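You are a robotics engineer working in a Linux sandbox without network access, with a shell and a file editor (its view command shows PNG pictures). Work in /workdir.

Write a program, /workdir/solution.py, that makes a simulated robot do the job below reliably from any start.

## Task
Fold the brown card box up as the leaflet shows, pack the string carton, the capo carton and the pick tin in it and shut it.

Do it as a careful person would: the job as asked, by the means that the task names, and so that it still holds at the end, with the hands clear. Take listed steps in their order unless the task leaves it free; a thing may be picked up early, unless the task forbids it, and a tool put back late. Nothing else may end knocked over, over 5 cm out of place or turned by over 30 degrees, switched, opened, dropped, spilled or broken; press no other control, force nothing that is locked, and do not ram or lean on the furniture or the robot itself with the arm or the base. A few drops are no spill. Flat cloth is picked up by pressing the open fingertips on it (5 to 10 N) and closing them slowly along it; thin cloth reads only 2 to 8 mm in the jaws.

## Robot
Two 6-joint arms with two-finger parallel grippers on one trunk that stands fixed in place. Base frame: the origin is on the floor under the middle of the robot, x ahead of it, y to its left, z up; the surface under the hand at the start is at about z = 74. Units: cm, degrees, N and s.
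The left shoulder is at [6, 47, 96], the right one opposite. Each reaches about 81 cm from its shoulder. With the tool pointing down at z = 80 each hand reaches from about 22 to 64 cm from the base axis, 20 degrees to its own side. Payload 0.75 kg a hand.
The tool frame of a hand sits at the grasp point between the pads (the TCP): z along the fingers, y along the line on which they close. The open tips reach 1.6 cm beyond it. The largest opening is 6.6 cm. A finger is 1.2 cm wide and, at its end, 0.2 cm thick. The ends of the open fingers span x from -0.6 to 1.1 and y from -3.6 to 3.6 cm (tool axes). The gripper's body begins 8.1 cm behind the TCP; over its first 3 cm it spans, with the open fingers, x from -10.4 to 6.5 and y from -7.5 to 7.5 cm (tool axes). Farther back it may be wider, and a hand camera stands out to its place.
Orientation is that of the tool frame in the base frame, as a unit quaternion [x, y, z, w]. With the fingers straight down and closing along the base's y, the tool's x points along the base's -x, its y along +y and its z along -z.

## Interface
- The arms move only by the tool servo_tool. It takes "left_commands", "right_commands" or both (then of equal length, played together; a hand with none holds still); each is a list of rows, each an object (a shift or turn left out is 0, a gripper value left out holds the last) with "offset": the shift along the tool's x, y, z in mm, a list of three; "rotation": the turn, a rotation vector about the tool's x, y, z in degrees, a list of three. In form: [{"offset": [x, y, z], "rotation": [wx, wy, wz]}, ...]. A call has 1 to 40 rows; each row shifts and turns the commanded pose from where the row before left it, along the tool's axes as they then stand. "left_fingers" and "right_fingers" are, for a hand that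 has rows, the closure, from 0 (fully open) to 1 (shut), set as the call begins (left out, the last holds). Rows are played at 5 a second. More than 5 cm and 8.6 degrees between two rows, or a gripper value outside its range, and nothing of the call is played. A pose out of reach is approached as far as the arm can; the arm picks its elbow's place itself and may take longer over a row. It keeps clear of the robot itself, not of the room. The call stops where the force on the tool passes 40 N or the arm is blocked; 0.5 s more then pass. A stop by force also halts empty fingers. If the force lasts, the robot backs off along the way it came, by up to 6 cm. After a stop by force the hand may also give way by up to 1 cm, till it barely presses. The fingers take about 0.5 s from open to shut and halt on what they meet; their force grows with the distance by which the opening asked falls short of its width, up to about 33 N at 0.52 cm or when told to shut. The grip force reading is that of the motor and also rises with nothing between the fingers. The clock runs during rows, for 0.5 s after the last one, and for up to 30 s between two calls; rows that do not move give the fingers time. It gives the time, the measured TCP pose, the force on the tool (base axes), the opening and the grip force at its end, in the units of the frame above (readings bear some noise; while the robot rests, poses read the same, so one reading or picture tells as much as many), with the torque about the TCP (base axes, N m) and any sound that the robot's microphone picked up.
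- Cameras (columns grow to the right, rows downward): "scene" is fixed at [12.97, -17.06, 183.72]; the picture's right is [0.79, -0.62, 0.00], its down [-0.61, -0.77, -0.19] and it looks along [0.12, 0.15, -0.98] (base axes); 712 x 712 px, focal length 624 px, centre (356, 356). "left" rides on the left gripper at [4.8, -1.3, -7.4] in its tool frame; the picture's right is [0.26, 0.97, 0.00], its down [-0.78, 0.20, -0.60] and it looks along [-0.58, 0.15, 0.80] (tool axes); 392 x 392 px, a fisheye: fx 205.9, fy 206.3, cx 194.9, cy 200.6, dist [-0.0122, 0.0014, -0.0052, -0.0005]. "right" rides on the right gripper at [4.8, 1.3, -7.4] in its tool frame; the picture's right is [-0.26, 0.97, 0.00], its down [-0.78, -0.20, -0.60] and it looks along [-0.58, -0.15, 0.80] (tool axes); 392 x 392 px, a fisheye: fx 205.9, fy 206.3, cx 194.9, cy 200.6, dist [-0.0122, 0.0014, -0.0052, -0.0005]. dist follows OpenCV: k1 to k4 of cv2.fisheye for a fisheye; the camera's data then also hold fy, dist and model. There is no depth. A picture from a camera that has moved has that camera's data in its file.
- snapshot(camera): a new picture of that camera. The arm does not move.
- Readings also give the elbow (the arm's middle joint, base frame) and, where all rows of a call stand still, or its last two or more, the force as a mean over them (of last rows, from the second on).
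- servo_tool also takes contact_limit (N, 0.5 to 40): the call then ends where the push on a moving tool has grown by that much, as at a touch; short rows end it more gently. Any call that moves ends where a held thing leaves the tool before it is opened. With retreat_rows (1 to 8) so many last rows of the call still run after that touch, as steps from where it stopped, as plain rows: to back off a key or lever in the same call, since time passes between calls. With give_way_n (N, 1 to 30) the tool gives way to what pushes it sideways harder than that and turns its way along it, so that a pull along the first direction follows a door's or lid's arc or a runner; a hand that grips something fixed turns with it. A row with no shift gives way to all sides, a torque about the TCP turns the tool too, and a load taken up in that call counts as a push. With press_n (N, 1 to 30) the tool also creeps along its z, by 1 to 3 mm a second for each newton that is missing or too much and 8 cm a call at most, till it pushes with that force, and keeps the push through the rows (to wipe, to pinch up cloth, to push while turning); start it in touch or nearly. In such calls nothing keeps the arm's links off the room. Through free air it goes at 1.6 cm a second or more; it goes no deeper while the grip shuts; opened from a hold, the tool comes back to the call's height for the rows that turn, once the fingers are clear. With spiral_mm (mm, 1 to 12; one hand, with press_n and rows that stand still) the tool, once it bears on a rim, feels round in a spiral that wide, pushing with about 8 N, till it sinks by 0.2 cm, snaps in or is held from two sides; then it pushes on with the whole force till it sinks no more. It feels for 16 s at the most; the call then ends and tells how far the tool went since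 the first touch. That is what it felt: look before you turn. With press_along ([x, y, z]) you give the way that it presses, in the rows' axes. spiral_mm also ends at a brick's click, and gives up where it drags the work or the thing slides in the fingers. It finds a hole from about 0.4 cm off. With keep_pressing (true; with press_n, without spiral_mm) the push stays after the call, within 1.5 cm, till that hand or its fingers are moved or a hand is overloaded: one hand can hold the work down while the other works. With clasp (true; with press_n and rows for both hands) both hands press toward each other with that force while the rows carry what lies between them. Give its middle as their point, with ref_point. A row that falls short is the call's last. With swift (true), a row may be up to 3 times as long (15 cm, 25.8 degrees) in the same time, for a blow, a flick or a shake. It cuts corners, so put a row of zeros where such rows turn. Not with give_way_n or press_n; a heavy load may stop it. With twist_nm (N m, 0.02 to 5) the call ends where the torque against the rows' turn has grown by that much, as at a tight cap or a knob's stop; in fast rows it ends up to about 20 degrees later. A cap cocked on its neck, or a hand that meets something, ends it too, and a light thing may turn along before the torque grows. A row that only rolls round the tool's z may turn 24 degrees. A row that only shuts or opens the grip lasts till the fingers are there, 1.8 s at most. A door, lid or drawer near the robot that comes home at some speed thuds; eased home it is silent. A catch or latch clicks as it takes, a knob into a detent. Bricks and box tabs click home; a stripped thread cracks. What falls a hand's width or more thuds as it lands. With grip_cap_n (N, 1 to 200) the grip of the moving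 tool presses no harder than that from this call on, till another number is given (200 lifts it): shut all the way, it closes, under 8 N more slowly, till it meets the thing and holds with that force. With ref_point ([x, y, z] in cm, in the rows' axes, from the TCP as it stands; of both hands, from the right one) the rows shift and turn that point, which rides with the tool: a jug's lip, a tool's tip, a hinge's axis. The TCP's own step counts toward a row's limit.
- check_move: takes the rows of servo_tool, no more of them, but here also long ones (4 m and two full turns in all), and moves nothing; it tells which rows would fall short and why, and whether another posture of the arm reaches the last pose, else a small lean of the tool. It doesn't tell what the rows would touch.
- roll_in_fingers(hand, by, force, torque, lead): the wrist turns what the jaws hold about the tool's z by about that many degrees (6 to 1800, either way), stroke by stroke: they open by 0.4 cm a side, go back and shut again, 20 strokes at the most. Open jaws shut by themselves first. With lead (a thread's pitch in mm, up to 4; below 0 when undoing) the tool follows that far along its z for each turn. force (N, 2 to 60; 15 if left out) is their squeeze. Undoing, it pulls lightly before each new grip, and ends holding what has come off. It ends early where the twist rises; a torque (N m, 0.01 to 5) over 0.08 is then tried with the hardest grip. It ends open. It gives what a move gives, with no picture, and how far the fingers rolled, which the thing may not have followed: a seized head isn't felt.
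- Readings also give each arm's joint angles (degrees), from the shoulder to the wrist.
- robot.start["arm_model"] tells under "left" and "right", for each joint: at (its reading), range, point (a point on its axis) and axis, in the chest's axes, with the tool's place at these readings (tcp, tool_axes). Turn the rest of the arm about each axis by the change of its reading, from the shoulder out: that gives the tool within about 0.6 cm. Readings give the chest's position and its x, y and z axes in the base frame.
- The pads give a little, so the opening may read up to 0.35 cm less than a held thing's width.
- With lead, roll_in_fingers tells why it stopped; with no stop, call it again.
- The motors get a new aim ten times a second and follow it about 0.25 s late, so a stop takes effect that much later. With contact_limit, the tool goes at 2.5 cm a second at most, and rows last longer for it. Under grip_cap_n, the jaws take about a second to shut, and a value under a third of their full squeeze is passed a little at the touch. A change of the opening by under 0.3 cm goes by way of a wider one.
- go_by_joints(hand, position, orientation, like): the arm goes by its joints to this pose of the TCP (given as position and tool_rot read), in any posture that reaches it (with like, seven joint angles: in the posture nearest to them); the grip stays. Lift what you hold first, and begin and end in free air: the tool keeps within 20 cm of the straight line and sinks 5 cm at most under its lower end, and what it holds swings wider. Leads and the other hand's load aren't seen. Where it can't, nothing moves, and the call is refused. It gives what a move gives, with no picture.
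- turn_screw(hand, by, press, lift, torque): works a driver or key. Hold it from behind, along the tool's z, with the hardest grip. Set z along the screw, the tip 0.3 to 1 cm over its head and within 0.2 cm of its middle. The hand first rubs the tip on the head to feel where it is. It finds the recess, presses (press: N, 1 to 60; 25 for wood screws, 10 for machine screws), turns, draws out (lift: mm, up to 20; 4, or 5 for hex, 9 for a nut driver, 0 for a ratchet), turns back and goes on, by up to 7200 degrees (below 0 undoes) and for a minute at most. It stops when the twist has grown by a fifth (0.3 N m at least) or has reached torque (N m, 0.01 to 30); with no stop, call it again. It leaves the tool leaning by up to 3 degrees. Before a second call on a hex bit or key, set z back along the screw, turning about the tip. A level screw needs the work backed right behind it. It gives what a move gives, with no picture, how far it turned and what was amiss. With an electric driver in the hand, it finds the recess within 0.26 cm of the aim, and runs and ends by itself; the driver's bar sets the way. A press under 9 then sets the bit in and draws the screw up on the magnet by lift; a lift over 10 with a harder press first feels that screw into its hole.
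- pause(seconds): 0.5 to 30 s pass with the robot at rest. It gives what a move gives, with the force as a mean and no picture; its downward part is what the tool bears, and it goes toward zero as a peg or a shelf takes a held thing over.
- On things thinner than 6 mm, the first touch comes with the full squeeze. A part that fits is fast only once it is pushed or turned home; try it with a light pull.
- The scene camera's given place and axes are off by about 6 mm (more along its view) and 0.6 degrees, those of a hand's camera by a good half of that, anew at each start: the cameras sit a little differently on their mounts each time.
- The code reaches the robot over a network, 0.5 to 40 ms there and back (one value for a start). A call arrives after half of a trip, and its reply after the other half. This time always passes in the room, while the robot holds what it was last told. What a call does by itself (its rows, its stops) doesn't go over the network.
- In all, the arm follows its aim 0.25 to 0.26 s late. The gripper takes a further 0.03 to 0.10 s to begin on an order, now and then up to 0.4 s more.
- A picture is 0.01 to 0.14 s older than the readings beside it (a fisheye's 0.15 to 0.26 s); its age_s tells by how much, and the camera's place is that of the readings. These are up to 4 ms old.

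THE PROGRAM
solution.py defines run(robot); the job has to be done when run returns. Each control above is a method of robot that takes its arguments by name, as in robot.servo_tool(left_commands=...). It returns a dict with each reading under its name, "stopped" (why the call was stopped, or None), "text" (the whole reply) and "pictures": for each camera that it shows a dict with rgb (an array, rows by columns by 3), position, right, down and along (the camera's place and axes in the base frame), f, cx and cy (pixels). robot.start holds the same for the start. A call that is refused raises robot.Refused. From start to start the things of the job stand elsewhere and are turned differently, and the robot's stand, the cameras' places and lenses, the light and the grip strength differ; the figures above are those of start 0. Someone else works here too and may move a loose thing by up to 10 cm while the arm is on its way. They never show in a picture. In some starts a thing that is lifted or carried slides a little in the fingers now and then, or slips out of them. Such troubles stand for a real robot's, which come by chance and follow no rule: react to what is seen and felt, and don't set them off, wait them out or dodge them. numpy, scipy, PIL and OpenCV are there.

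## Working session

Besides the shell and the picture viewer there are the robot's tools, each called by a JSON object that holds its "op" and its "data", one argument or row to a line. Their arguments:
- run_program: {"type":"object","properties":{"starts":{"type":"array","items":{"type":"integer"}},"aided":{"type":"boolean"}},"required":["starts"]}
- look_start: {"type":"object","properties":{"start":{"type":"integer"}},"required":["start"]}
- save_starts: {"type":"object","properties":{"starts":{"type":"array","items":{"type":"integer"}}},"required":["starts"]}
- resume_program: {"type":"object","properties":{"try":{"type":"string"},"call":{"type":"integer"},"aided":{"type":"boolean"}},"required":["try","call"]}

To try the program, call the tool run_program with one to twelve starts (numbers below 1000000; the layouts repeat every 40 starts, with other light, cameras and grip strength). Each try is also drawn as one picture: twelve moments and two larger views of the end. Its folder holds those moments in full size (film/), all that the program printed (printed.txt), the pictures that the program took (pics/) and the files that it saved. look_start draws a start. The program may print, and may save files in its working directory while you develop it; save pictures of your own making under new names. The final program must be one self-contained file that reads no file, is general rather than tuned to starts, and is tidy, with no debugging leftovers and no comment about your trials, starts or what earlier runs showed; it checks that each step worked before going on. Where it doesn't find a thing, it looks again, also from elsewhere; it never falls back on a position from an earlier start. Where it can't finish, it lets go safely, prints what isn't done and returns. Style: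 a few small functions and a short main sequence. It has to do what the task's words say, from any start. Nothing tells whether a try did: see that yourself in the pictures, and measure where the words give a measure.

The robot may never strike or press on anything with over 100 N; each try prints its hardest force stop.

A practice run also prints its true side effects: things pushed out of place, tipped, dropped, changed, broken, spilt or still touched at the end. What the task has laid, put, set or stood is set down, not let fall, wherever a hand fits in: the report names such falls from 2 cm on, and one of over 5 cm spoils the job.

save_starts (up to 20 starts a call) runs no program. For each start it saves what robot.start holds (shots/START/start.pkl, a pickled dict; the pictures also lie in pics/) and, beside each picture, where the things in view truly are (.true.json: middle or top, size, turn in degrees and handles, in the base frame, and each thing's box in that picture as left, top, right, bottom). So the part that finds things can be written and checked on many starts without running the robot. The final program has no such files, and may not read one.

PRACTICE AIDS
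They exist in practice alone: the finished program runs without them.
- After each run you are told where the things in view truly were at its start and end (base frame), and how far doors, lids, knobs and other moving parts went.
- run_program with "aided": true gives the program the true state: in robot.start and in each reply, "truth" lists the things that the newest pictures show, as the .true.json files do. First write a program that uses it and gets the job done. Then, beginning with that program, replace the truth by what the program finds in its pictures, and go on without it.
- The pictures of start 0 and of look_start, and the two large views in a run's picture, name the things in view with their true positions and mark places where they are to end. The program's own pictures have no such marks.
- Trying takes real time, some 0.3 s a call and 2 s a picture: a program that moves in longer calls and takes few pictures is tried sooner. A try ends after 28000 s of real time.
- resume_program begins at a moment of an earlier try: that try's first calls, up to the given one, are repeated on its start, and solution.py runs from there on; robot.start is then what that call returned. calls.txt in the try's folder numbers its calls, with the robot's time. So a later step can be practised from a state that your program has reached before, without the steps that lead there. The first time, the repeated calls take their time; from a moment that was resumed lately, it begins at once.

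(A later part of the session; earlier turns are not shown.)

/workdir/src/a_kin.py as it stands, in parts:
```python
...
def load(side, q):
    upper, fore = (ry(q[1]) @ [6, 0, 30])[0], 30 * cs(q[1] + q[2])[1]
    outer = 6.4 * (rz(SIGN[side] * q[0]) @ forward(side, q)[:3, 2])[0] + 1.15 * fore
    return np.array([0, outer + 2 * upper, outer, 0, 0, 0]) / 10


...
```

```bash
cd /workdir && ./L 073_start48 1 | sed -n 2,30p | cut -c1-170;  ./L 073_start48 2 | sed -n 2,4p | cut -c1-170; grep -h "locate\b" -c runs/073_start48/log.txt; ls shots/5 shots/5/pics | head; python3 - <<'E'
import re,glob
# leaflet places reported in true.json of runs
import json
for s in (19,13,30,8,35):
    for f in glob.glob(f'/workdir/shots/{s}/pics/*scene*.true.json'):
        J=json.load(open(f));J=J if isinstance(J,list) else J.get('things',J);print(s,[t['name'] for t in J][-3:],len(J))
E
```

```text
52 LOOK make_room:920 n=340 moved[0.05 0.07 0.  ] err[-0.17  0.23  1.  ] cpu1.0 
51 locate string carton scene True [ 48.35 -27.    74.88] 88 err [0.25 0.6 ] 1
51 locate capo carton scene True [ 59.21 -15.26  74.88] 82 err [0.21 0.74] 1
51 locate pick tin scene True [29.98 44.18 74.88] 0 err [-0.62  0.48] 67
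53 pick:863 R[-9.73 45.24 8.22][-3.54 43.12 8.26] e[-0.19 0.24 -0.12] F[10 2 1] w6.54/0  
54 locate string carton right True [ 48.33 -27.01  74.88] 88 err [0.23 0.59] 1
55 pick:865 R[-9.74 45.28 2.91][-3.56 43.12 2.89] e[-0.21 0.25 0.04] F[-1 0 2] w6.54/0  
56 settle:327 R[-9.42 44.82 2.67][-3.23 42.72 2.69] e[0.11 -0.17 -0.18] F[-6 -1 -1] w6.54/0  
57 settle:327 R[-9.45 44.86 2.86][-3.24 42.8  2.9] e[0.08 -0.11 0.02] F[1 0 -4] w6.54/0  
58 settle:327 R[-9.69 44.96 2.85][-3.5 42.86 2.81] e[-0.15 -0.04 -0.03] F[-10 -2 -3] w6.54/0  
59 pick:867 R[-9.61 45.14 0.45][-3.43 43.  0.42] e[-0.07 0.13 0.07] F[-2 -1 3] w6.54/0  
60 pick:869 R[-8.81 44.85 0.4][-4.22 43.25 0.37] e[-0.07 0.1  0.02] F[-3 -1 5] w4.86/16  
61 put:878 R[-4.91 58.2  2.54][-0.27 56.76 2.56] e[0.39 -0.04 -0.31] F[8 -1 2] w4.86/15   stri[ 48.2 -41.6  76.4]y-91t2
62 settle:327 R[-5.46 58.34 2.92][-0.81 56.92 2.92] e[-0.15 0.11 0.06] F[8 -1 1] w4.86/16   stri[ 48.7 -41.6  76.8]y-91t2
63 put:880 R[-5.68 58.46 1.03][-1.03 57.05 0.98] e[-0.36 0.23 0.65] F[2 0 10] w4.86/16   stri[ 49.  -41.6  74.9]y-91
64 settle:327 R[-5.71 58.46 1.][-1.06 57.05 0.93] e[-0.38 0.23 0.61] F[1 2 14] w4.86/15  
65 settle:327 R[-5.73 58.47 0.98][-1.09 57.05 0.91] e[-0.4  0.23 0.59] F[3 2 21] w4.86/16  
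66 settle:327 R[-5.78 58.43 0.8][-1.12 56.99 0.73] e[-0.44 0.19 0.4] F[3 3 24] w4.88/16  
67 put:884 R[-5.95 58.38 -0.07][-0.22 56.6 -0.09] e[-0.09 -0.02 -0.44] F[-2 1 15] w6.00/7  
68 rise:338 R[-5.43 57.74 7.47][0.08 56.05 7.59] e[0.37 -0.58 -1.39] F[1 0 -4] w5.77/0   stri[ 48.4 -41.4  74.8]y-91
DONE 1 make_room call 68 t143 real175
69 withdraw:622 R[10.45 35.53 22.96][12.13 41.05 23.02] e[0.16 -0.3 -0.88] F[0 0 -4] w5.77/0  
71 LOOK shift_box:801 n=340 moved[ 0.03  0.01 -0.03] err[-0.15  0.24  0.97] cpu1.0 
72 slide_box:785 L[-5.92 -4.33 1.19] e[0.08 0.16 0.05] F[-2 1 3] w0.00/27 R[0.99 26.2  0.16] e[0.94 0.19 -1.] F[10 5 16] w0.00/11   box(29.6,12.9,196,0)
13
shots/5:
pics
start.pkl

shots/5/pics:
000_left.json
000_left.png
000_left.true.json
000_right.json
000_right.png
19 ['brown card box left side', 'brown card box left front ear', 'leaflet'] 16
13 ['brown card box lid', 'leaflet', 'brown card box left back ear'] 16
30 ['leaflet', 'brown card box lid flap', 'brown card box back wall'] 16
8 ['brown card box back wall', 'brown card box right front ear', 'brown card box left back ear'] 16
35 ['brown card box right side', 'brown card box right front ear', 'brown card box back wall'] 16
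```

```bash
cd /workdir && wc -l src/*.py && grep -n "^def \|^class \|    def " src/c_job.py
```

```text
  338 src/a_kin.py
  254 src/b_see.py
  782 src/c_job.py
  110 src/z_dev.py
 1484 total
8:class Job(Rig):
11:    def __init__(self, robot):
16:    def station(self, name):
20:    def other(self, arm):
23:    def at(self, x, y, z, lean=0, facing=(1, 0), finger=0):
27:    def withdraw(self, **options):
36:def locate_box(box, pictures, hinges):
51:def look(job, arm, states=({},)):
53:    def score(state):
73:def confirm(job, arm):
80:def span(arm, point):
84:def strain(arm, point):
89:def easiest(arm, poses, rows):
100:def find_blank(job):
112:def gather_views(job, arm):
124:def gather_touches(job, arm):
136:def solve_arms(box, pose, views, touches):
138:    def errors(v):
153:def aim_scene_camera(job, picture):
163:def calibrate(job):
181:def drag(job, paths, force):
189:def slide_box(job, goal):
206:def shift_box(job, station):
220:def find(job, item):
230:def tug(job, arm, item):
232:    def cost(goal):
256:def grasp(arm, item):
264:def handy(arm, item):
268:def pick(job, arm, item):
281:def held(arm, item):
285:def put(job, arm, item, T, height):
297:def carrying(job, arm, item):
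308:def clearance(job, points):
317:def free_place(job, arm, item):
318:    def cost(T):
326:def make_room(job):
338:def inside(box, point):
342:def pack(job, item):
344:    def spot(z):
361:def crease(box, name):
368:def stance(arm, H, u, h, roll=0, finger=0, tilt=0):
374:def hold(job, arm, spot, lean, force=18, facing=(1, 0)):
382:def pinch_rim(job, arm, name):
397:def prise(job, arm, name):
399:    def rolled(*rolls):
420:def push_over(job, arm, name, angle, tilt):
422:    def at(a, back=0, force=0.028):
448:def fold_up(job, name):
471:def gauge(job, arm, name):
479:def ear_grip(box, name, angle):
485:def turn_ear(job, arm, name):
487:    def card_held():
504:def fold_ears(job, end):
518:def astride(job, arm, u, h, lean, finger=0, push=(0, 0)):
524:def on_arc(job, arm, radius, angle, lean, finger=0, force=2):
529:def scoop_front(job, arm):
537:def crease_inner_wall(job, arm):
539:    def at(front, slope, along=2.4, force=0):
561:def look_at_front(job):
568:def roll_over_ears(job, arm):
582:def draw_down(job, arm):
588:def press_tabs_home(job, arm):
590:    def top(y, z):
611:def front_locked(job):
615:def close_front(job):
651:def lid_stands(box):
655:def lift_by_wing(job, arm):
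656:    def wing(back, up=0):
669:def raise_lid(job):
671:    def behind(back, lid, along):
694:def tuck_flap(job):
696:    def over(y, z=7.0, force=0):
699:    def ahead(y, z, force=0):
726:def shut_lid(job):
742:def back_off(job):
759:def attempt(job, step, *args):
769:def plan(job):
776:def run(robot):
```

```bash
cd /workdir && cat src/c_job.py
```

```text
# ---------------------------------------------------------------- keeping track

STATIONS = {"close": (34.7, 3, 174), "middle": (38.7, 1.8, 174), "turned": (38, 0.5, 186)}


class Job(Rig):
    """The rig and what it knows of the things. lead is the arm at the box's front, rear the one at its lid."""

    def __init__(self, robot):
        super().__init__(robot)
        self.box, self.goods = Thing(blank_panels(), CARD, brown), goods()
        self.lead, self.rear = self.arms

    def station(self, name):
        x, y, yaw = STATIONS[name]
        return frame(np.diag([1, SIGN[self.lead.side], 1])) @ frame(rz(yaw), (x, y, TABLE + CARD / 2))

    def other(self, arm):
        return self.rear if arm is self.lead else self.lead

    def at(self, x, y, z, lean=0, facing=(1, 0), finger=0):
        """A pose in the box's frame; the hand leans toward the lid."""
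        return hand(self.box.pose, (x, y, z), facing, (0, lean), (0, finger))

    def withdraw(self, **options):
        away = {arm: arm.home for arm in self.arms if not near(arm.aim, arm.home, 1, 3)}
        if away:
            self.travel(away, pace=4, **options)
        for arm in self.arms:
            if arm.guessed:
                self.swing(arm, arm.home)


def locate_box(box, pictures, hinges):
    """Tries the box's known place, and wherever else in its surroundings a picture seems to show it."""
    pose, angles = box.pose, box.angles
    best = (fit_thing(box, pictures, hinges), box.pose, box.angles)
    for picture in pictures:
        box.pose, box.angles = pose, angles
        search(box, picture, 13, range(-30, 31, 3))
        if not near(box.pose, best[1], 1.2, 4):
            count = fit_thing(box, pictures, hinges)
            if count > 1.2 * best[0]:
                best = (count, box.pose, box.angles)
    count, box.pose, box.angles = best
    return count


def look(job, arm, states=({},)):
    """Finds the box anew, and takes over the hinge angles, of those offered, that the pictures bear out best."""
    def score(state):
        box.angles = {**seen, **state}
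        return support(box, pictures)
    box, pictures = job.box, [job.picture(), job.picture(arm)]
    pose, angles = box.pose, box.angles
    hinges = [name for name, angle in angles.items() if angle or name in states[0]]
    for _ in range(3):
        before = box.pose
        count, seen = locate_box(box, pictures, hinges), box.angles
        if states[0]:
            box.angles = {**seen, **max(states, key=score)}
            count = fit_thing(box, pictures, hinges)
        if not states[0] or near(box.pose, before, 1, 3):
            break
    if count < (80 if near(box.pose, pose, 2, 6) else 180):
        box.pose, box.angles = pose, angles
        raise Snag("the box isn't seen")
    box.angles = {**angles, **{name: box.angles[name] for name in states[0]}}


def confirm(job, arm):
    """Refines the box's place just before a hand touches it."""
    pose = job.box.pose
    look(job, arm)
    expect(near(job.box.pose, pose, 1.5, 5), "the box has moved")


def span(arm, point):
    return np.linalg.norm((point - shoulder(arm.side))[:2])


def strain(arm, point):
    """How far a point lies outside the part of the table on which the arm works well upright."""
    return max(0, 31 - point[0], 25 - span(arm, point), span(arm, point) - 55)


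def easiest(arm, poses, rows):
    spots = [(x, y, CARD / 2) for y in rows for x in (3, 0, 6, -3, -6)]
    return min(spots, key=lambda spot: sum(strain(arm, apply(T, spot)) for T in poses))


# ---------------------------------------------------------------- calibrating on the flat blank

VIEWS = [(31, 12, 92, 180, (0, 0)), (36, 24, 86, 110, (0, 0)), (38, 12, 88, 70, (0, 25)), (42, 12, 90, 10, (10, 0)),
         (36, -2, 90, 100, (0, 25)), (36, -4, 90, 250, (0, 10)), (38, 8, 88, 200, (0, -22)), (32, 4, 86, 170, (-15, 15))]


def find_blank(job):
    box = job.box
    for arm in (None, *job.arms):
        box.pose, picture = job.station("middle"), job.picture(arm)
        search(box, picture, 26, range(0, 360, 3))
        if len(fit_camera(box, picture)[0]) > 120:
            box.pose = box.pose @ np.diag([-np.sign(box.pose[0, 0]), 1, 1, 1])
            job.lead, job.rear = job.arms if box.pose[1, 1] < 0 else job.arms[::-1]
            return
    raise Snag("the flat box isn't seen")


def gather_views(job, arm):
    box, known, views = job.box, job.box.pose, []
    for view in VIEWS:
        job.move({arm: [arm.own(*view)]}, pace=4.5, wait=0.4)
        picture = job.picture(arm)
        search(box, picture, 6, range(-9, 10, 3))
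        picture.pose, box.pose = known @ np.linalg.inv(box.pose) @ picture.pose, known
        views.append((arm.joints, picture, fit_camera(box, picture)))
    job.withdraw()
    return [view for view in views if len(view[2][0]) >= 100]


def gather_touches(job, arm):
    touches = []
    for row in (-17, -5, 5) if arm is job.lead else (5, 17, 27):
        spot = easiest(arm, [job.box.pose], [row])
        if strain(arm, apply(job.box.pose, spot)) < 1:
            job.travel({arm: job.at(*spot[:2], 1.5)}, height=4, jaws={arm: 0})
            job.move({arm: [(job.at(*spot[:2], -0.15), -4 * UP)]}, pace=0.5, wait=0.2)
            touches.append(arm.joints)
    job.withdraw()
    return touches


def solve_arms(box, pose, views, touches):
    """Fits each arm's joint offsets, shoulder and camera mount, and the blank's place, to views of it and touches on it."""
    def errors(v):
        box.pose, out = slid(pose, v), [v[:3]]
        for arm, w in zip(views, v[3:].reshape(-1, 15)):
            arm.offset, arm.shift, arm.mount = w[:6], w[6:9], arm.drawn_mount @ nudge(w[9:])
            for q, picture, edges in views[arm]:
                picture.pose = arm.true_pose(q) @ arm.mount
                out.append(misfit(picture, box, edges) / 4)
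            out.append([(apply(arm.true_pose(q), TIP)[2] - TABLE - CARD) / 0.04 for q in touches.get(arm, ())])
            out.append(w / np.repeat([2.5, 2.5, 0.3, 0.5, 0.5], 3))
        return np.concatenate(out)
    errors(least_squares(errors, np.zeros(3 + 15 * len(views)), loss="soft_l1", xtol=1e-4, ftol=1e-5).x)
    for arm in views:
        arm.aim = arm.true_pose(arm.goal)


def aim_scene_camera(job, picture):
    """Turns the scene camera so that it shows the blank where that is known to lie."""
    box, known, picture.pose = job.box, job.box.pose, camera_pose(picture.cam)
    search(box, picture, 6, [0])
    error = np.degrees(np.cross(unit(box.pose[:3, 3] - picture.eye), unit(known[:3, 3] - picture.eye)))
    picture.pose, box.pose = frame(turn(error) @ picture.pose[:3, :3], picture.eye), known
    fit_camera(box, picture, np.repeat([4.0, 1.0], 3))
    job.scene_pose = picture.pose


def calibrate(job):
    """Learns where the hands and the cameras truly are."""
    for arm in job.arms:
        job.swing(arm, arm.home)
    find_blank(job)
    box, pose, scene = job.box, job.box.pose, job.picture()
    aim_scene_camera(job, scene)
    views = {arm: gather_views(job, arm) for arm in job.arms}
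    locate_box(box, [job.picture()], ())
    expect(near(box.pose, pose, 0.3, 1), "the box was moved")
    expect(min(map(len, views.values())) >= 4, "the hands' cameras don't see the box well")
    solve_arms(box, pose, views, {})
    solve_arms(box, pose, views, {arm: gather_touches(job, arm) for arm in job.arms})
    aim_scene_camera(job, scene)


# ---------------------------------------------------------------- moving things about

def drag(job, paths, force):
    """Slides pressed fingertips along their paths, with what lies under them. The one that goes farther presses harder."""
    ways = {arm: apply(path[-1], TIP) - apply(arm.aim, TIP) for arm, path in paths.items()}
    longest = max(map(np.linalg.norm, ways.values()))
    pushes = {arm: force * (0.3 + 0.7 * np.linalg.norm(way) / longest) * (0.45 * unit(way) - UP) for arm, way in ways.items()}
    job.move({arm: [(T, pushes[arm]) for T in (arm.aim, *path)] for arm, path in paths.items()}, pace=0.7)


def slide_box(job, goal):
    box = job.box
    pins = {arm: job.at(*easiest(arm, (box.pose, goal), rows))
            for arm, rows in ((job.lead, [-4.5]), (job.rear, [26, 22, 17]))}
    job.travel({arm: shifted(T, UP) for arm, T in pins.items()}, jaws=dict.fromkeys(pins, 0))
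    confirm(job, job.lead)
    job.press(pins, 6)
    for _ in range(3):
        moves = [slid(box.pose, u / 5 * slide(box.pose, goal)) @ np.linalg.inv(box.pose) for u in range(1, 6)]
        drag(job, {arm: [M @ arm.aim for M in moves] for arm in pins}, 13)
        box.pose = goal
        look(job, job.lead)
        if near(box.pose, goal, 0.5, 1.5) or not near(box.pose, goal, 2, 6):
            break
    job.rise(*pins)


def shift_box(job, station):
    """Slides the box under two fingertips to where both hands reach the next fold."""
    job.withdraw()
    look(job, job.lead)
    for _ in range(4):
        if near(job.box.pose, job.station(station), 1.0, 2.5):
            return job.withdraw()
        slide_box(job, job.station(station))
    raise Snag("the box can't be slid into reach")


LOOKOUTS = [(30, 27, 98), (32, 46, 96), (44, 34, 96), (36, 12, 98)]


def find(job, item):
    """Looks for a thing from one place after another; gives the arm that is nearer to it."""
    for view in LOOKOUTS:
        if not all(near(arm.aim, arm.own(*view), 1, 3) for arm in job.arms):
            job.travel({arm: arm.own(*view) for arm in job.arms}, jaws=dict.fromkeys(job.arms, 2 * JAW))
        if any(item.locate(job.picture(arm)) for arm in (None, *job.arms)):
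            return min(job.arms, key=lambda arm: span(arm, item.place))
    raise Snag(f"the {item.name} isn't seen")


def tug(job, arm, item):
    """Draws a thing that lies too far off or too close in to where the hand can stand upright over it."""
    def cost(goal):
        room = np.linalg.norm((np.linspace(item.place, goal, 6)[:, None] - others)[..., :2], axis=-1).min(1)
        return np.linalg.norm(goal - item.place) + np.maximum(0, 9.5 - room) @ [0, 4, 4, 4, 4, 30]
    rim = job.box.placed(job.box.part, job.box.rim)
    others = np.array([*rim[rim[:, 2] > TABLE + 1], *(other.place for other in job.goods if other is not item)])
    widest = max(45, abs(item.place[1]))
    places = grid(np.arange(33, 60), np.arange(-widest, widest + 0.1), TABLE + item.half).reshape(-1, 3)
    goal = min((p for p in places if 28 < span(arm, p) < 52), key=cost)
    lean = 28 * unit(goal - item.place)[:2]
    job.travel({arm: hand(frame(), item.place + 6 * UP, (-1, 0), lean)}, jaws={arm: 2 * JAW})
    item.locate(job.picture(arm), item.place)
    T = hand(frame(), item.place + item.half * UP, (-1, 0), lean)
    job.move({arm: [shifted(T, 4 * UP)]}, wait=1, jaws={arm: 0})
    job.move({arm: [shifted(T, 1.2 * UP)]})
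    job.settle(arm, 0.25)
    job.press({arm: T}, 5)
    drag(job, {arm: [shifted(arm.aim, goal - item.place)]}, 5)
    job.rise(arm)
    item.pose = frame(item.pose[:3, :3], goal)


GRIP_HEIGHT = 0.5


def grasp(arm, item):
    """The grip that keeps the wrist off its stop and, far out, turns the hand's bulky side away from the leaflet."""
    stop, wanted = heading(item.place - shoulder(arm.side)), 180 if item.place[0] < FAR else -45 * SIGN[arm.side]
    yaws = np.arange(0, 360, 30) if item.round else heading(item.pose[:, 0]) + np.array([0, 180])
    yaw = max(yaws, key=lambda a: cs(a - wanted)[0] - 3 * (cs(a - stop)[0] > 0.97))
    return hand(frame(), (*item.place[:2], TABLE + GRIP_HEIGHT), cs(yaw))


def handy(arm, item):
    return 23 < span(arm, item.place) < 57 and item.place[0] > 28


def pick(job, arm, item):
    if not handy(arm, item):
        tug(job, arm, item)
    job.travel({arm: shifted(grasp(arm, item), 8 * UP)}, jaws={arm: 2 * JAW}, wait=0.2)
    expect(item.locate(job.picture(arm), item.place), f"the {item.name} isn't under the hand")
    job.travel({arm: shifted(grasp(arm, item), 2.5 * UP)}, height=6)
    job.settle(arm)
    job.move({arm: [grasp(arm, item)]}, pace=1.2)
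    expect(near(arm.pose, arm.aim, 0.9, 6), f"the fingers don't get down beside the {item.name}")
    job.grip(arm, 0, 18, wait=1.2)
    expect(held(arm, item), f"the {item.name} isn't in the hand")


def held(arm, item):
    return abs(arm.width - item.width + 0.25) < 0.5


def put(job, arm, item, T, height):
    job.travel({arm: shifted(T, (height - 1) * UP)}, height=height)
    job.settle(arm, 0.3)
    job.move({arm: [T]}, pace=1.0, wait=0.4)
    expect(held(arm, item), f"the {item.name} slipped from the hand")
    expect(near(arm.pose, T, 1, 5), f"something is in the way of the {item.name}")
    job.settle(arm, 0.3)
    job.grip(arm, arm.width + 0.9, wait=0.6)
    job.rise(arm, by=9)


@contextmanager
def carrying(job, arm, item):
    """Picks a thing up, and puts it back if what follows goes wrong."""
    pick(job, arm, item)
    try:
        yield
    except Snag:
        if held(arm, item):
            put(job, arm, item, grasp(arm, item), 7.5)
        raise


def clearance(job, points):
    """How far these points stay from what the blank and the hand at its front will sweep."""
    start, first, middle = job.box.pose, job.station("close"), job.station("middle")
    poses = [slid(start, u * slide(start, first)) for u in np.linspace(0, 1, 6)] + [middle, job.station("turned")]
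    areas = [apply(T, job.box.rim) for T in poses] + [apply(middle, grid([-9, -1], [-37, -20], 0).reshape(-1, 3))]
    hulls = [cv2.convexHull(np.float32(area[:, :2])) for area in areas]
    return min(-cv2.pointPolygonTest(hull, tuple(point[:2]), True) for hull in hulls for point in points)


def free_place(job, arm, item):
    def cost(T):
        crowd = sum(max(0, 10 - np.linalg.norm(T[:3, 3] - other.place)) for other in job.goods if other is not item)
        tight = max(0, 2.5 - clearance(job, apply(T, item.rim[::4])))
        return gap(T, item.pose)[0] + 20 * (crowd + tight + strain(arm, T[:3, 3]))
    return min((frame(rz(0 if x < FAR else 90), (x, y * SIGN[arm.side], TABLE + item.half))
                for x in range(33, 56, 2) for y in (33, 37, 41, 44) if x < FAR or y > 40), key=cost)


def make_room(job):
    """Sets aside whatever lies where the box will be folded."""
    look(job, job.lead)
    arms = [find(job, item) for item in job.goods]
    for arm, item in zip(arms, job.goods):
        if clearance(job, apply(item.pose, item.rim[::4])) < 1.5:
            job.withdraw()
            with carrying(job, arm, item):
                item.pose = free_place(job, arm, item)
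                put(job, arm, item, grasp(arm, item), 3.5)


def inside(box, point):
    return (np.abs(apply(np.linalg.inv(box.pose), point)[:2]) < (9.5, 8)).all()


def pack(job, item):
    """Lays a thing in the box. One that has slipped into it is taken up again, if the hand can get at it."""
    def spot(z):
        end = 1 if arm is job.rear else -1
        return job.at(item.spot[0], 0.3 + end * item.spot[1], z, 0, (0, end))
    shift_box(job, "turned")
< truncated lines 348-427 >
... / 2 * c
        return stance(arm, H, u + back, h, 0, JAW, tilt), force * a * H[:3, :3] @ [-s, 0, c]
    (H, length), trim = crease(job.box, name), arm.trim
    job.move({arm: [at(0, 0.8)]}, pace=1.5)
    job.move({arm: [at(a) for a in (0, 15, 25, 35, *range(45, int(angle), 15), angle)]}, pace=0.7, wait=0.4)
    job.settle(arm)
    job.move({arm: [(arm.aim, arm.push)]}, wait=4)
    arm.trim = trim
    job.move({arm: [at(a, 0, 0) for a in range(int(angle), 90, -15)] + [at(90, 2.5, 0)]}, pace=1.5)
    job.rise(arm, by=4)


FOLDS = {  # station, the holding fingertips' spot and lean, the pushing hand's tilt, least and wanted angle
    "far side": ("close", (2, 5.5), 25, 25, 82, 88),
    "near side": ("middle", (-2, 5.5), 25, 25, 82, 88),
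    "far wing": ("middle", (2.5, 16), -38, 25, 88, 93),
    "near wing": ("turned", (2.5, 16), -38, 25, 88, 93),
    "flap": ("turned", (2.5, 16), -38, 0, 55, 66)}
KEEPS = 0.585


def fold_up(job, name):
    """Folds a side, a wing or the flap so far over that it springs back to the wanted angle."""
    station, spot, lean, tilt, least, wanted = FOLDS[name]
    box, arm = job.box, job.lead if "side" in name else job.rear
    shift_box(job, station)
    angle = wanted / KEEPS
    for _ in range(3):
        if box.angles[name] < 13:
            prise(job, arm, name)
        H, length = crease(box, name)
        job.travel({arm: stance(arm, H, length + 0.8, 8, 0, JAW, tilt)}, jaws={arm: 2 * JAW})
        hold(job, job.other(arm), (*spot, CARD / 2), lean)
        confirm(job, arm)
        push_over(job, arm, name, angle, tilt)
        box.angles.update({name: wanted}, **{ear: -17 for ear, part in box.parts.items() if part[0] == name})
        gauge(job, arm, name)
        if box.angles[name] >= least:
            return
        if box.angles[name] > 0.75 * wanted:
            angle = min(168, angle + (wanted - box.angles[name]) / KEEPS)
    raise Snag(f"the {name} doesn't stay up")


def gauge(job, arm, name):
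    """Measures a panel's angle from above the panel that it hangs on."""
    job.rise(job.other(arm))
    row = -4 if arm is job.lead else 26
    job.travel({arm: job.at(0, row, 12, 0, (0, np.sign(row))), job.other(arm): job.other(arm).home}, wait=0.2)
    look(job, arm, [{name: a} for a in range(0, 112, 4)])


def ear_grip(box, name, angle):
    s, e = np.sign(box.parts[name][3][0])
    upright = frame(np.array([[0, 0, s], [e, 0, 0], [0, 1, 0]]), (*box.parts[name][1], 0))
    return hand(box.frames(**{name: angle})[name] @ upright, (4.3, 0, 3.2), (-s, 0), (-8, 0))


def turn_ear(job, arm, name):
    """Grips an ear from above and turns it about its crease."""
    def card_held():
        expect(0.06 < arm.width < 0.6, f"the {name} isn't in the jaws")
    box, start = job.box, max(0, job.box.angles[name])
    job.travel({arm: shifted(ear_grip(box, name, start), 5 * UP)}, jaws={arm: 2 * JAW}, wait=0.2)
    confirm(job, arm)
    job.move({arm: [ear_grip(box, name, start)]}, pace=1.5)
    job.settle(arm)
    job.grip(arm, 0, 20)
    card_held()
    job.move({arm: [ear_grip(box, name, a) for a in np.linspace(start, 152 if "front" in name else 156, 11)]}, pace=1.5, wait=6)
    card_held()
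    job.move({arm: [ear_grip(box, name, a) for a in (135, 120, 105, 90)]}, pace=1.5)
    job.grip(arm, 2.5, wait=0.4)
    job.rise(arm, by=5)
    box.angles[name] = 88


def fold_ears(job, end):
    """Turns both ears at one end of the box inward."""
    shift_box(job, "middle")
    if end == "front":
        arm, spot, lean = job.lead, (0, 17.5, CARD / 2), 12
    else:
        arm, spot, lean = job.rear, (0, -17, CARD / 2), -12
    hold(job, job.other(arm), spot, lean, 12)
    for name in (f"far {end} ear", f"near {end} ear"):
        if job.box.angles[name] < 80:
            turn_ear(job, arm, name)
    job.rise(job.other(arm))


def astride(job, arm, u, h, lean, finger=0, push=(0, 0)):
    """A pose across the front wall's crease, leaning outward, and the push that goes with it."""
    H, _ = crease(job.box, "front")
    return stance(arm, H, u, h, -lean, finger), H[:3, :3] @ [push[0], 0, push[1]]


def on_arc(job, arm, radius, angle, lean, finger=0, force=2):
    c, s = cs(angle)
    return astride(job, arm, radius * c, radius * s, lean, finger, (-force * s, force * c))


def scoop_front(job, arm):
    """Lifts the front wall from under its rim, so far that it stays slanting."""
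    job.travel({arm: astride(job, arm, 13, 0.5, 45)[0]}, jaws={arm: 0})
    arc = ((10.8, 2), (10.3, 12), (9.7, 28), (9, 45), (8.6, 65), (8.4, 85))
    job.move({arm: [on_arc(job, arm, *point, 45) for point in arc]}, pace=0.8, wait=1)
    job.move({arm: [on_arc(job, arm, *point, 45, force=0) for point in ((8.6, 60), (9, 35), (14, 25), (15, 50))]}, pace=2)


def crease_inner_wall(job, arm):
    """Grips the inner wall and bends its own crease. Else the top strip would take the bend and the tabs hit the floor."""
    def at(front, slope, along=2.4, force=0):
        (c, s), way = cs(front), np.array(cs(slope))
        T, push = astride(job, arm, *(5.97 * np.array([c, s]) + along * way), 90 - slope, 0, (force * s, -force * c))
        return shifted(T, 5 * job.box.pose[:3, 0]), push
    front, slope = job.box.angles["front"], sum(job.box.angles[name] for name in LOCKED)
    job.move({arm: [at(front, slope, 8)]}, jaws={arm: 2 * JAW})
    job.move({arm: [at(front, slope)]}, pace=1.5)
    job.settle(arm, 0.25)
    job.grip(arm, 0, 28)
    expect(0.04 < arm.width < 0.6, "the inner wall isn't in the jaws")
    job.move({arm: [at(*point, force=3.5) for point in np.linspace((front - 5, slope + 10), (6, 123), 8)]}, pace=1.2, wait=3)
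    job.move({arm: [at(20, 105), at(35, 105)]}, pace=1.5)
    job.grip(arm, 3, wait=0.4)
    job.move({arm: [at(35, 105, 7), astride(job, arm, 11, 10, 30)]})
    job.box.angles.update(front=35, top=5, inner=66)


# The hand's lean, the outer fingertip's height and the opening, stage by stage.
ROLL = ((40, 4.2, 4.8), (25, 4, 4.5), (10, 3.3, 4.1), (4, 2.6, 3.6), (0, 1.8, 3.1), (0, 1.5, 2.4), (0, 1.5, 1.6), (0, 1.5, 0))
LOCKED = {"front": 90, "top": 80, "inner": 100}


def look_at_front(job):
    creased = job.box.angles["inner"] > 45
    bends = ((5, 66), (14, 78), (36, 74)) if creased else ((0, 0), (0, 18), (5, 66))
    slanting = [{"front": a, "top": top, "inner": inner} for a in range(0, 66, 6) for top, inner in bends]
    look(job, job.lead, slanting + ([LOCKED] if creased else []))


def roll_over_ears(job, arm):
    """Stands the front wall up with the outer finger, rolls the inner wall down with the other and clamps the two."""
    arc = [on_arc(job, arm, 4.2, a, 60, 2.5) for a in np.linspace(job.box.angles["front"] - 10, 84, 6)]
    job.move({arm: [shifted(arc[0][0], -6 * job.box.pose[:3, 1])]}, jaws={arm: 5})
    job.move({arm: arc}, pace=0.8, wait=0.6)
    for lean, h, width in ROLL:
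        with suppress(Slip):
            job.move({arm: [astride(job, arm, 0.35, h, lean, max(width, 0.9) / 2, (-3, -2))]},
                     pace=0.8, jaws={arm: width}, grip_cap_n=20)
    job.grip(arm, 0, 20)
    job.box.angles.update(LOCKED)
    expect(0.7 < arm.width < 2.2, "the front wall isn't in the jaws")


def draw_down(job, arm):
    """Lets the clamping jaws slide down the front wall, which draws the inner wall toward its slots."""
    arm.stay()
    job.move({arm: [(arm.aim, -26 * UP)]}, wait=2, jaws={arm: 0}, grip_cap_n=14)


def press_tabs_home(job, arm):
    """Presses on the inner edge of the clamped wall's top till the tabs are heard."""
    def top(y, z):
        return hand(job.box.pose, (7.3, y, z), (0, 1), (19, 28))
    draw_down(job, job.lead)
    expect(job.lead.width < 1.6, "the inner wall doesn't fold down")
    job.rise(arm, by=7)
    job.move({arm: [top(0.4, 9), top(-7, 7.2)]}, pace=2)
    for y in (-8.05, -7.8, -8.3):
        confirm(job, arm)
        job.move({arm: [top(y, 6.6)]})
        job.settle(arm)
        draw_down(job, job.lead)
        for force in (3, 12, 19, 25, 29, 29):
            job.move({arm: [(top(y, 5.5), -force * UP)]}, pace=0.4, wait=force / 15)
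            if "click" in job.heard or not near(arm.pose, arm.aim, 1.2, 10):
                break
        job.rise(arm, by=1.5)
        if "click" in job.heard:
            break
    job.move({arm: [top(0.4, 10), arm.home]})


def front_locked(job):
    return "click" in job.heard and job.box.angles["front"] > 80


def close_front(job):
    """Raises the front wall and rolls it over till its tabs click into the floor."""
    box, lead = job.box, job.lead
    job.withdraw()
    look_at_front(job)
    if front_locked(job):
        return
    shift_box(job, "middle")
    job.heard = ""
    if box.angles["front"] < 8 and box.angles["inner"] < 12:
        prise(job, lead, "inner")
    job.travel({lead: astride(job, lead, 13, 9, 0)[0]}, jaws={lead: 2 * JAW})
    hold(job, job.rear, (0, 4.5, CARD / 2), 34)
    confirm(job, lead)
    if box.angles["front"] < 22:
        scoop_front(job, lead)
        job.grip(lead, 2 * JAW, wait=0.4)
        look_at_front(job)
        expect(box.angles["front"] > 22, "the front wall doesn't stay lifted")
    if box.angles["inner"] < 45:
        crease_inner_wall(job, lead)
    roll_over_ears(job, lead)
    press_tabs_home(job, job.rear)
    job.release(lead)
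    job.rise(lead, by=7)
    job.withdraw()
    look_at_front(job)
    expect(front_locked(job), "the front wall's tabs aren't locked")


# ---------------------------------------------------------------- the lid

LID_STATES = [{"back": back, "lid": lid, "flap": 64}
              for back in range(0, 60, 5) for lid in range(max(0, back - 27), back + 9, 2)]


def lid_stands(box):
    return box.angles["back"] + box.angles["lid"] > 55


def lift_by_wing(job, arm):
    def wing(back, up=0):
        return hand(job.box.frames(back=back, lid=back / 6)["lid"], (9.2, 24, 2.2 + up), (0, 1), (0, 35))
    job.travel({arm: wing(0, 4)}, jaws={arm: 4})
    job.settle(arm)
    job.move({arm: [wing(0)]}, pace=1.5)
    job.grip(arm, 0, 15)
    expect(0.06 < arm.width < 0.6, "the lid's wing isn't in the jaws")
    job.move({arm: [wing(a) for a in range(5, 61, 5)]}, pace=1.5, wait=3)
    job.move({arm: [wing(a) for a in (50, 40, 30, 22)]}, pace=2)
    job.grip(arm, 2.5, wait=0.4)
    job.move({arm: [wing(22, 6), job.at(0, 36, 18, 30)]})


def raise_lid(job):
    """Lifts the lid by a wing and then pushes it over from behind, so that the back wall and the lid stay up."""
    def behind(back, lid, along):
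        return job.at(*apply(np.linalg.inv(box.pose) @ box.frames(back=back, lid=lid)["lid"], (0, 13.96 + along, -0.3)), 50)
    box, rear = job.box, job.rear
    job.withdraw()
    look(job, job.lead, LID_STATES)
    hold(job, job.lead, (0, -8.45, 5.5), -35, 8, (0, -1))
    confirm(job, rear)
    if box.angles["back"] < 18:
        lift_by_wing(job, rear)
        look(job, rear, LID_STATES)
        expect(box.angles["back"] > 12, "the back wall doesn't stay lifted")
    job.move({rear: [job.at(0, 38, 14, 35), job.at(0, 34, 1.2, 50)]}, jaws={rear: 0})
    job.move({rear: [behind(*w) for w in ((3, 1, 14.5), (20, 10, 14.5), (35, 22, 14), (50, 35, 11), (62, 48, 8),
                                          (75, 58, 6), (84, 65, 6))]}, pace=1, wait=4)
    job.move({rear: [job.at(0, 15, 9, 50), job.at(0, 24, 12, 50)]}, pace=2)
    job.rise(job.lead, by=0.7)
    job.move({job.lead: [job.at(0, -14, 9, -35, (0, -1))]})
    job.withdraw()
    box.angles.update(back=50, lid=28)
    look(job, job.lead, LID_STATES)
    expect(lid_stands(box), "the lid doesn't stay up")


def tuck_flap(job):
    """One hand brings the lid down with both fingertips while the other steers the flap in behind the front wall."""
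    def over(y, z=7.0, force=0):
        return job.at(0, y, z, 42, finger=-2.8), -force * UP

    def ahead(y, z, force=0):
        return job.at(0, y, z, -55), force * job.box.pose[:3, 1]
    lead, rear = job.lead, job.rear
    job.move({lead: [ahead(-14, 9), ahead(-11, 2.5)], rear: [over(28, 12), over(25, 5.2)]}, jaws={lead: 0, rear: 5.6})
    confirm(job, lead)
    job.move({lead: [ahead(-9, 2.5)]}, pace=1)
    job.move({rear: [over(16, 5.2), over(14), over(7), over(4.5, 7, 1.5)]}, pace=1)
    job.settle(rear)
    job.move({lead: [ahead(-14, 3.5), ahead(-14, 11)]}, wait=0.2)
    job.box.angles.update(back=90, lid=68, flap=58)
    confirm(job, lead)
    for point in ((-9.7, 10.2), (-8.9, 9.3, 1), (-7.8, 8.65, 2), (-6.7, 8.45, 3)):
        job.move({lead: [ahead(*point)]}, pace=1)
    for z, point in ((6.6, (-6.4, 7.4, 3)), (6.2, (-6.7, 6.4, 3))):
        job.move({rear: [over(4.4, z, 5)], lead: [ahead(*point)]}, pace=0.7)
    job.settle(rear, 0.2)
    job.move({lead: [ahead(-11, 8)]}, pace=1)
    job.move({lead: [ahead(-11, 11), job.at(0, -6, 11, -35)]})
    for z, force in ((7, 1), (6, 2), (5.45, 3), (5.45, 7)):
        job.move({lead: [(job.at(0, -6, z, -35), -force * UP)]}, pace=0.5)
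        expect(z > 6.5 or lead.pose[2, 3] < lead.aim[2, 3] + 0.25, "the flap isn't behind the front wall")
    job.move({rear: [over(8, 9)]}, wait=6)


SHUT = {"back": 88, "lid": 92, "flap": 86}


def shut_lid(job):
    """Shuts the lid with its wings and flap inside the walls."""
    job.withdraw()
    look(job, job.lead, LID_STATES)
    if not lid_stands(job.box):
        raise_lid(job)
    tuck_flap(job)
    job.rise(job.lead, by=6)
    job.withdraw(wait=3)
    job.box.angles.update(SHUT)
    look(job, job.lead, [SHUT] + LID_STATES)
    expect(job.box.angles["back"] + job.box.angles["lid"] > 174, "the lid doesn't stay shut")


# ---------------------------------------------------------------- the whole job

def back_off(job):
    """Opens the jaws and draws both hands out the way their fingers point."""
    for arm in job.arms:
        with suppress(Snag):
            job.release(arm, 2 * JAW if arm.width > 0.1 else 0)
        for _ in range(5):
            if apply(arm.pose, TIP)[2] < TABLE + 9:
                arm.stay()
                with suppress(Snag):
                    job.move({arm: [shifted(arm.aim, 2 * (UP - arm.aim[:3, 2]))]}, pace=1.5)
    for arm in job.arms:
        with suppress(Snag):
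            job.travel({arm: arm.home})
        with suppress(job.robot.Refused):
            job.swing(arm, arm.home)


def attempt(job, step, *args):
    for _ in range(5):
        try:
            return step(job, *args)
        except (Snag, job.robot.Refused) as snag:
            trouble = snag
            back_off(job)
    raise Unfinished(trouble)


def plan(job):
    return [(calibrate,), (make_room,),
            (fold_up, "far side"), (fold_up, "near side"), (fold_ears, "front"), (fold_ears, "back"), (close_front,),
            (fold_up, "far wing"), (fold_up, "near wing"), (fold_up, "flap"),
            *((pack, item) for item in job.goods), (raise_lid,), (shut_lid,)]


def run(robot):
    job = Job(robot)
    try:
        for step in plan(job):
            attempt(job, *step)
    except Unfinished as trouble:
        print(f"The box isn't packed and shut: {trouble}.")
```

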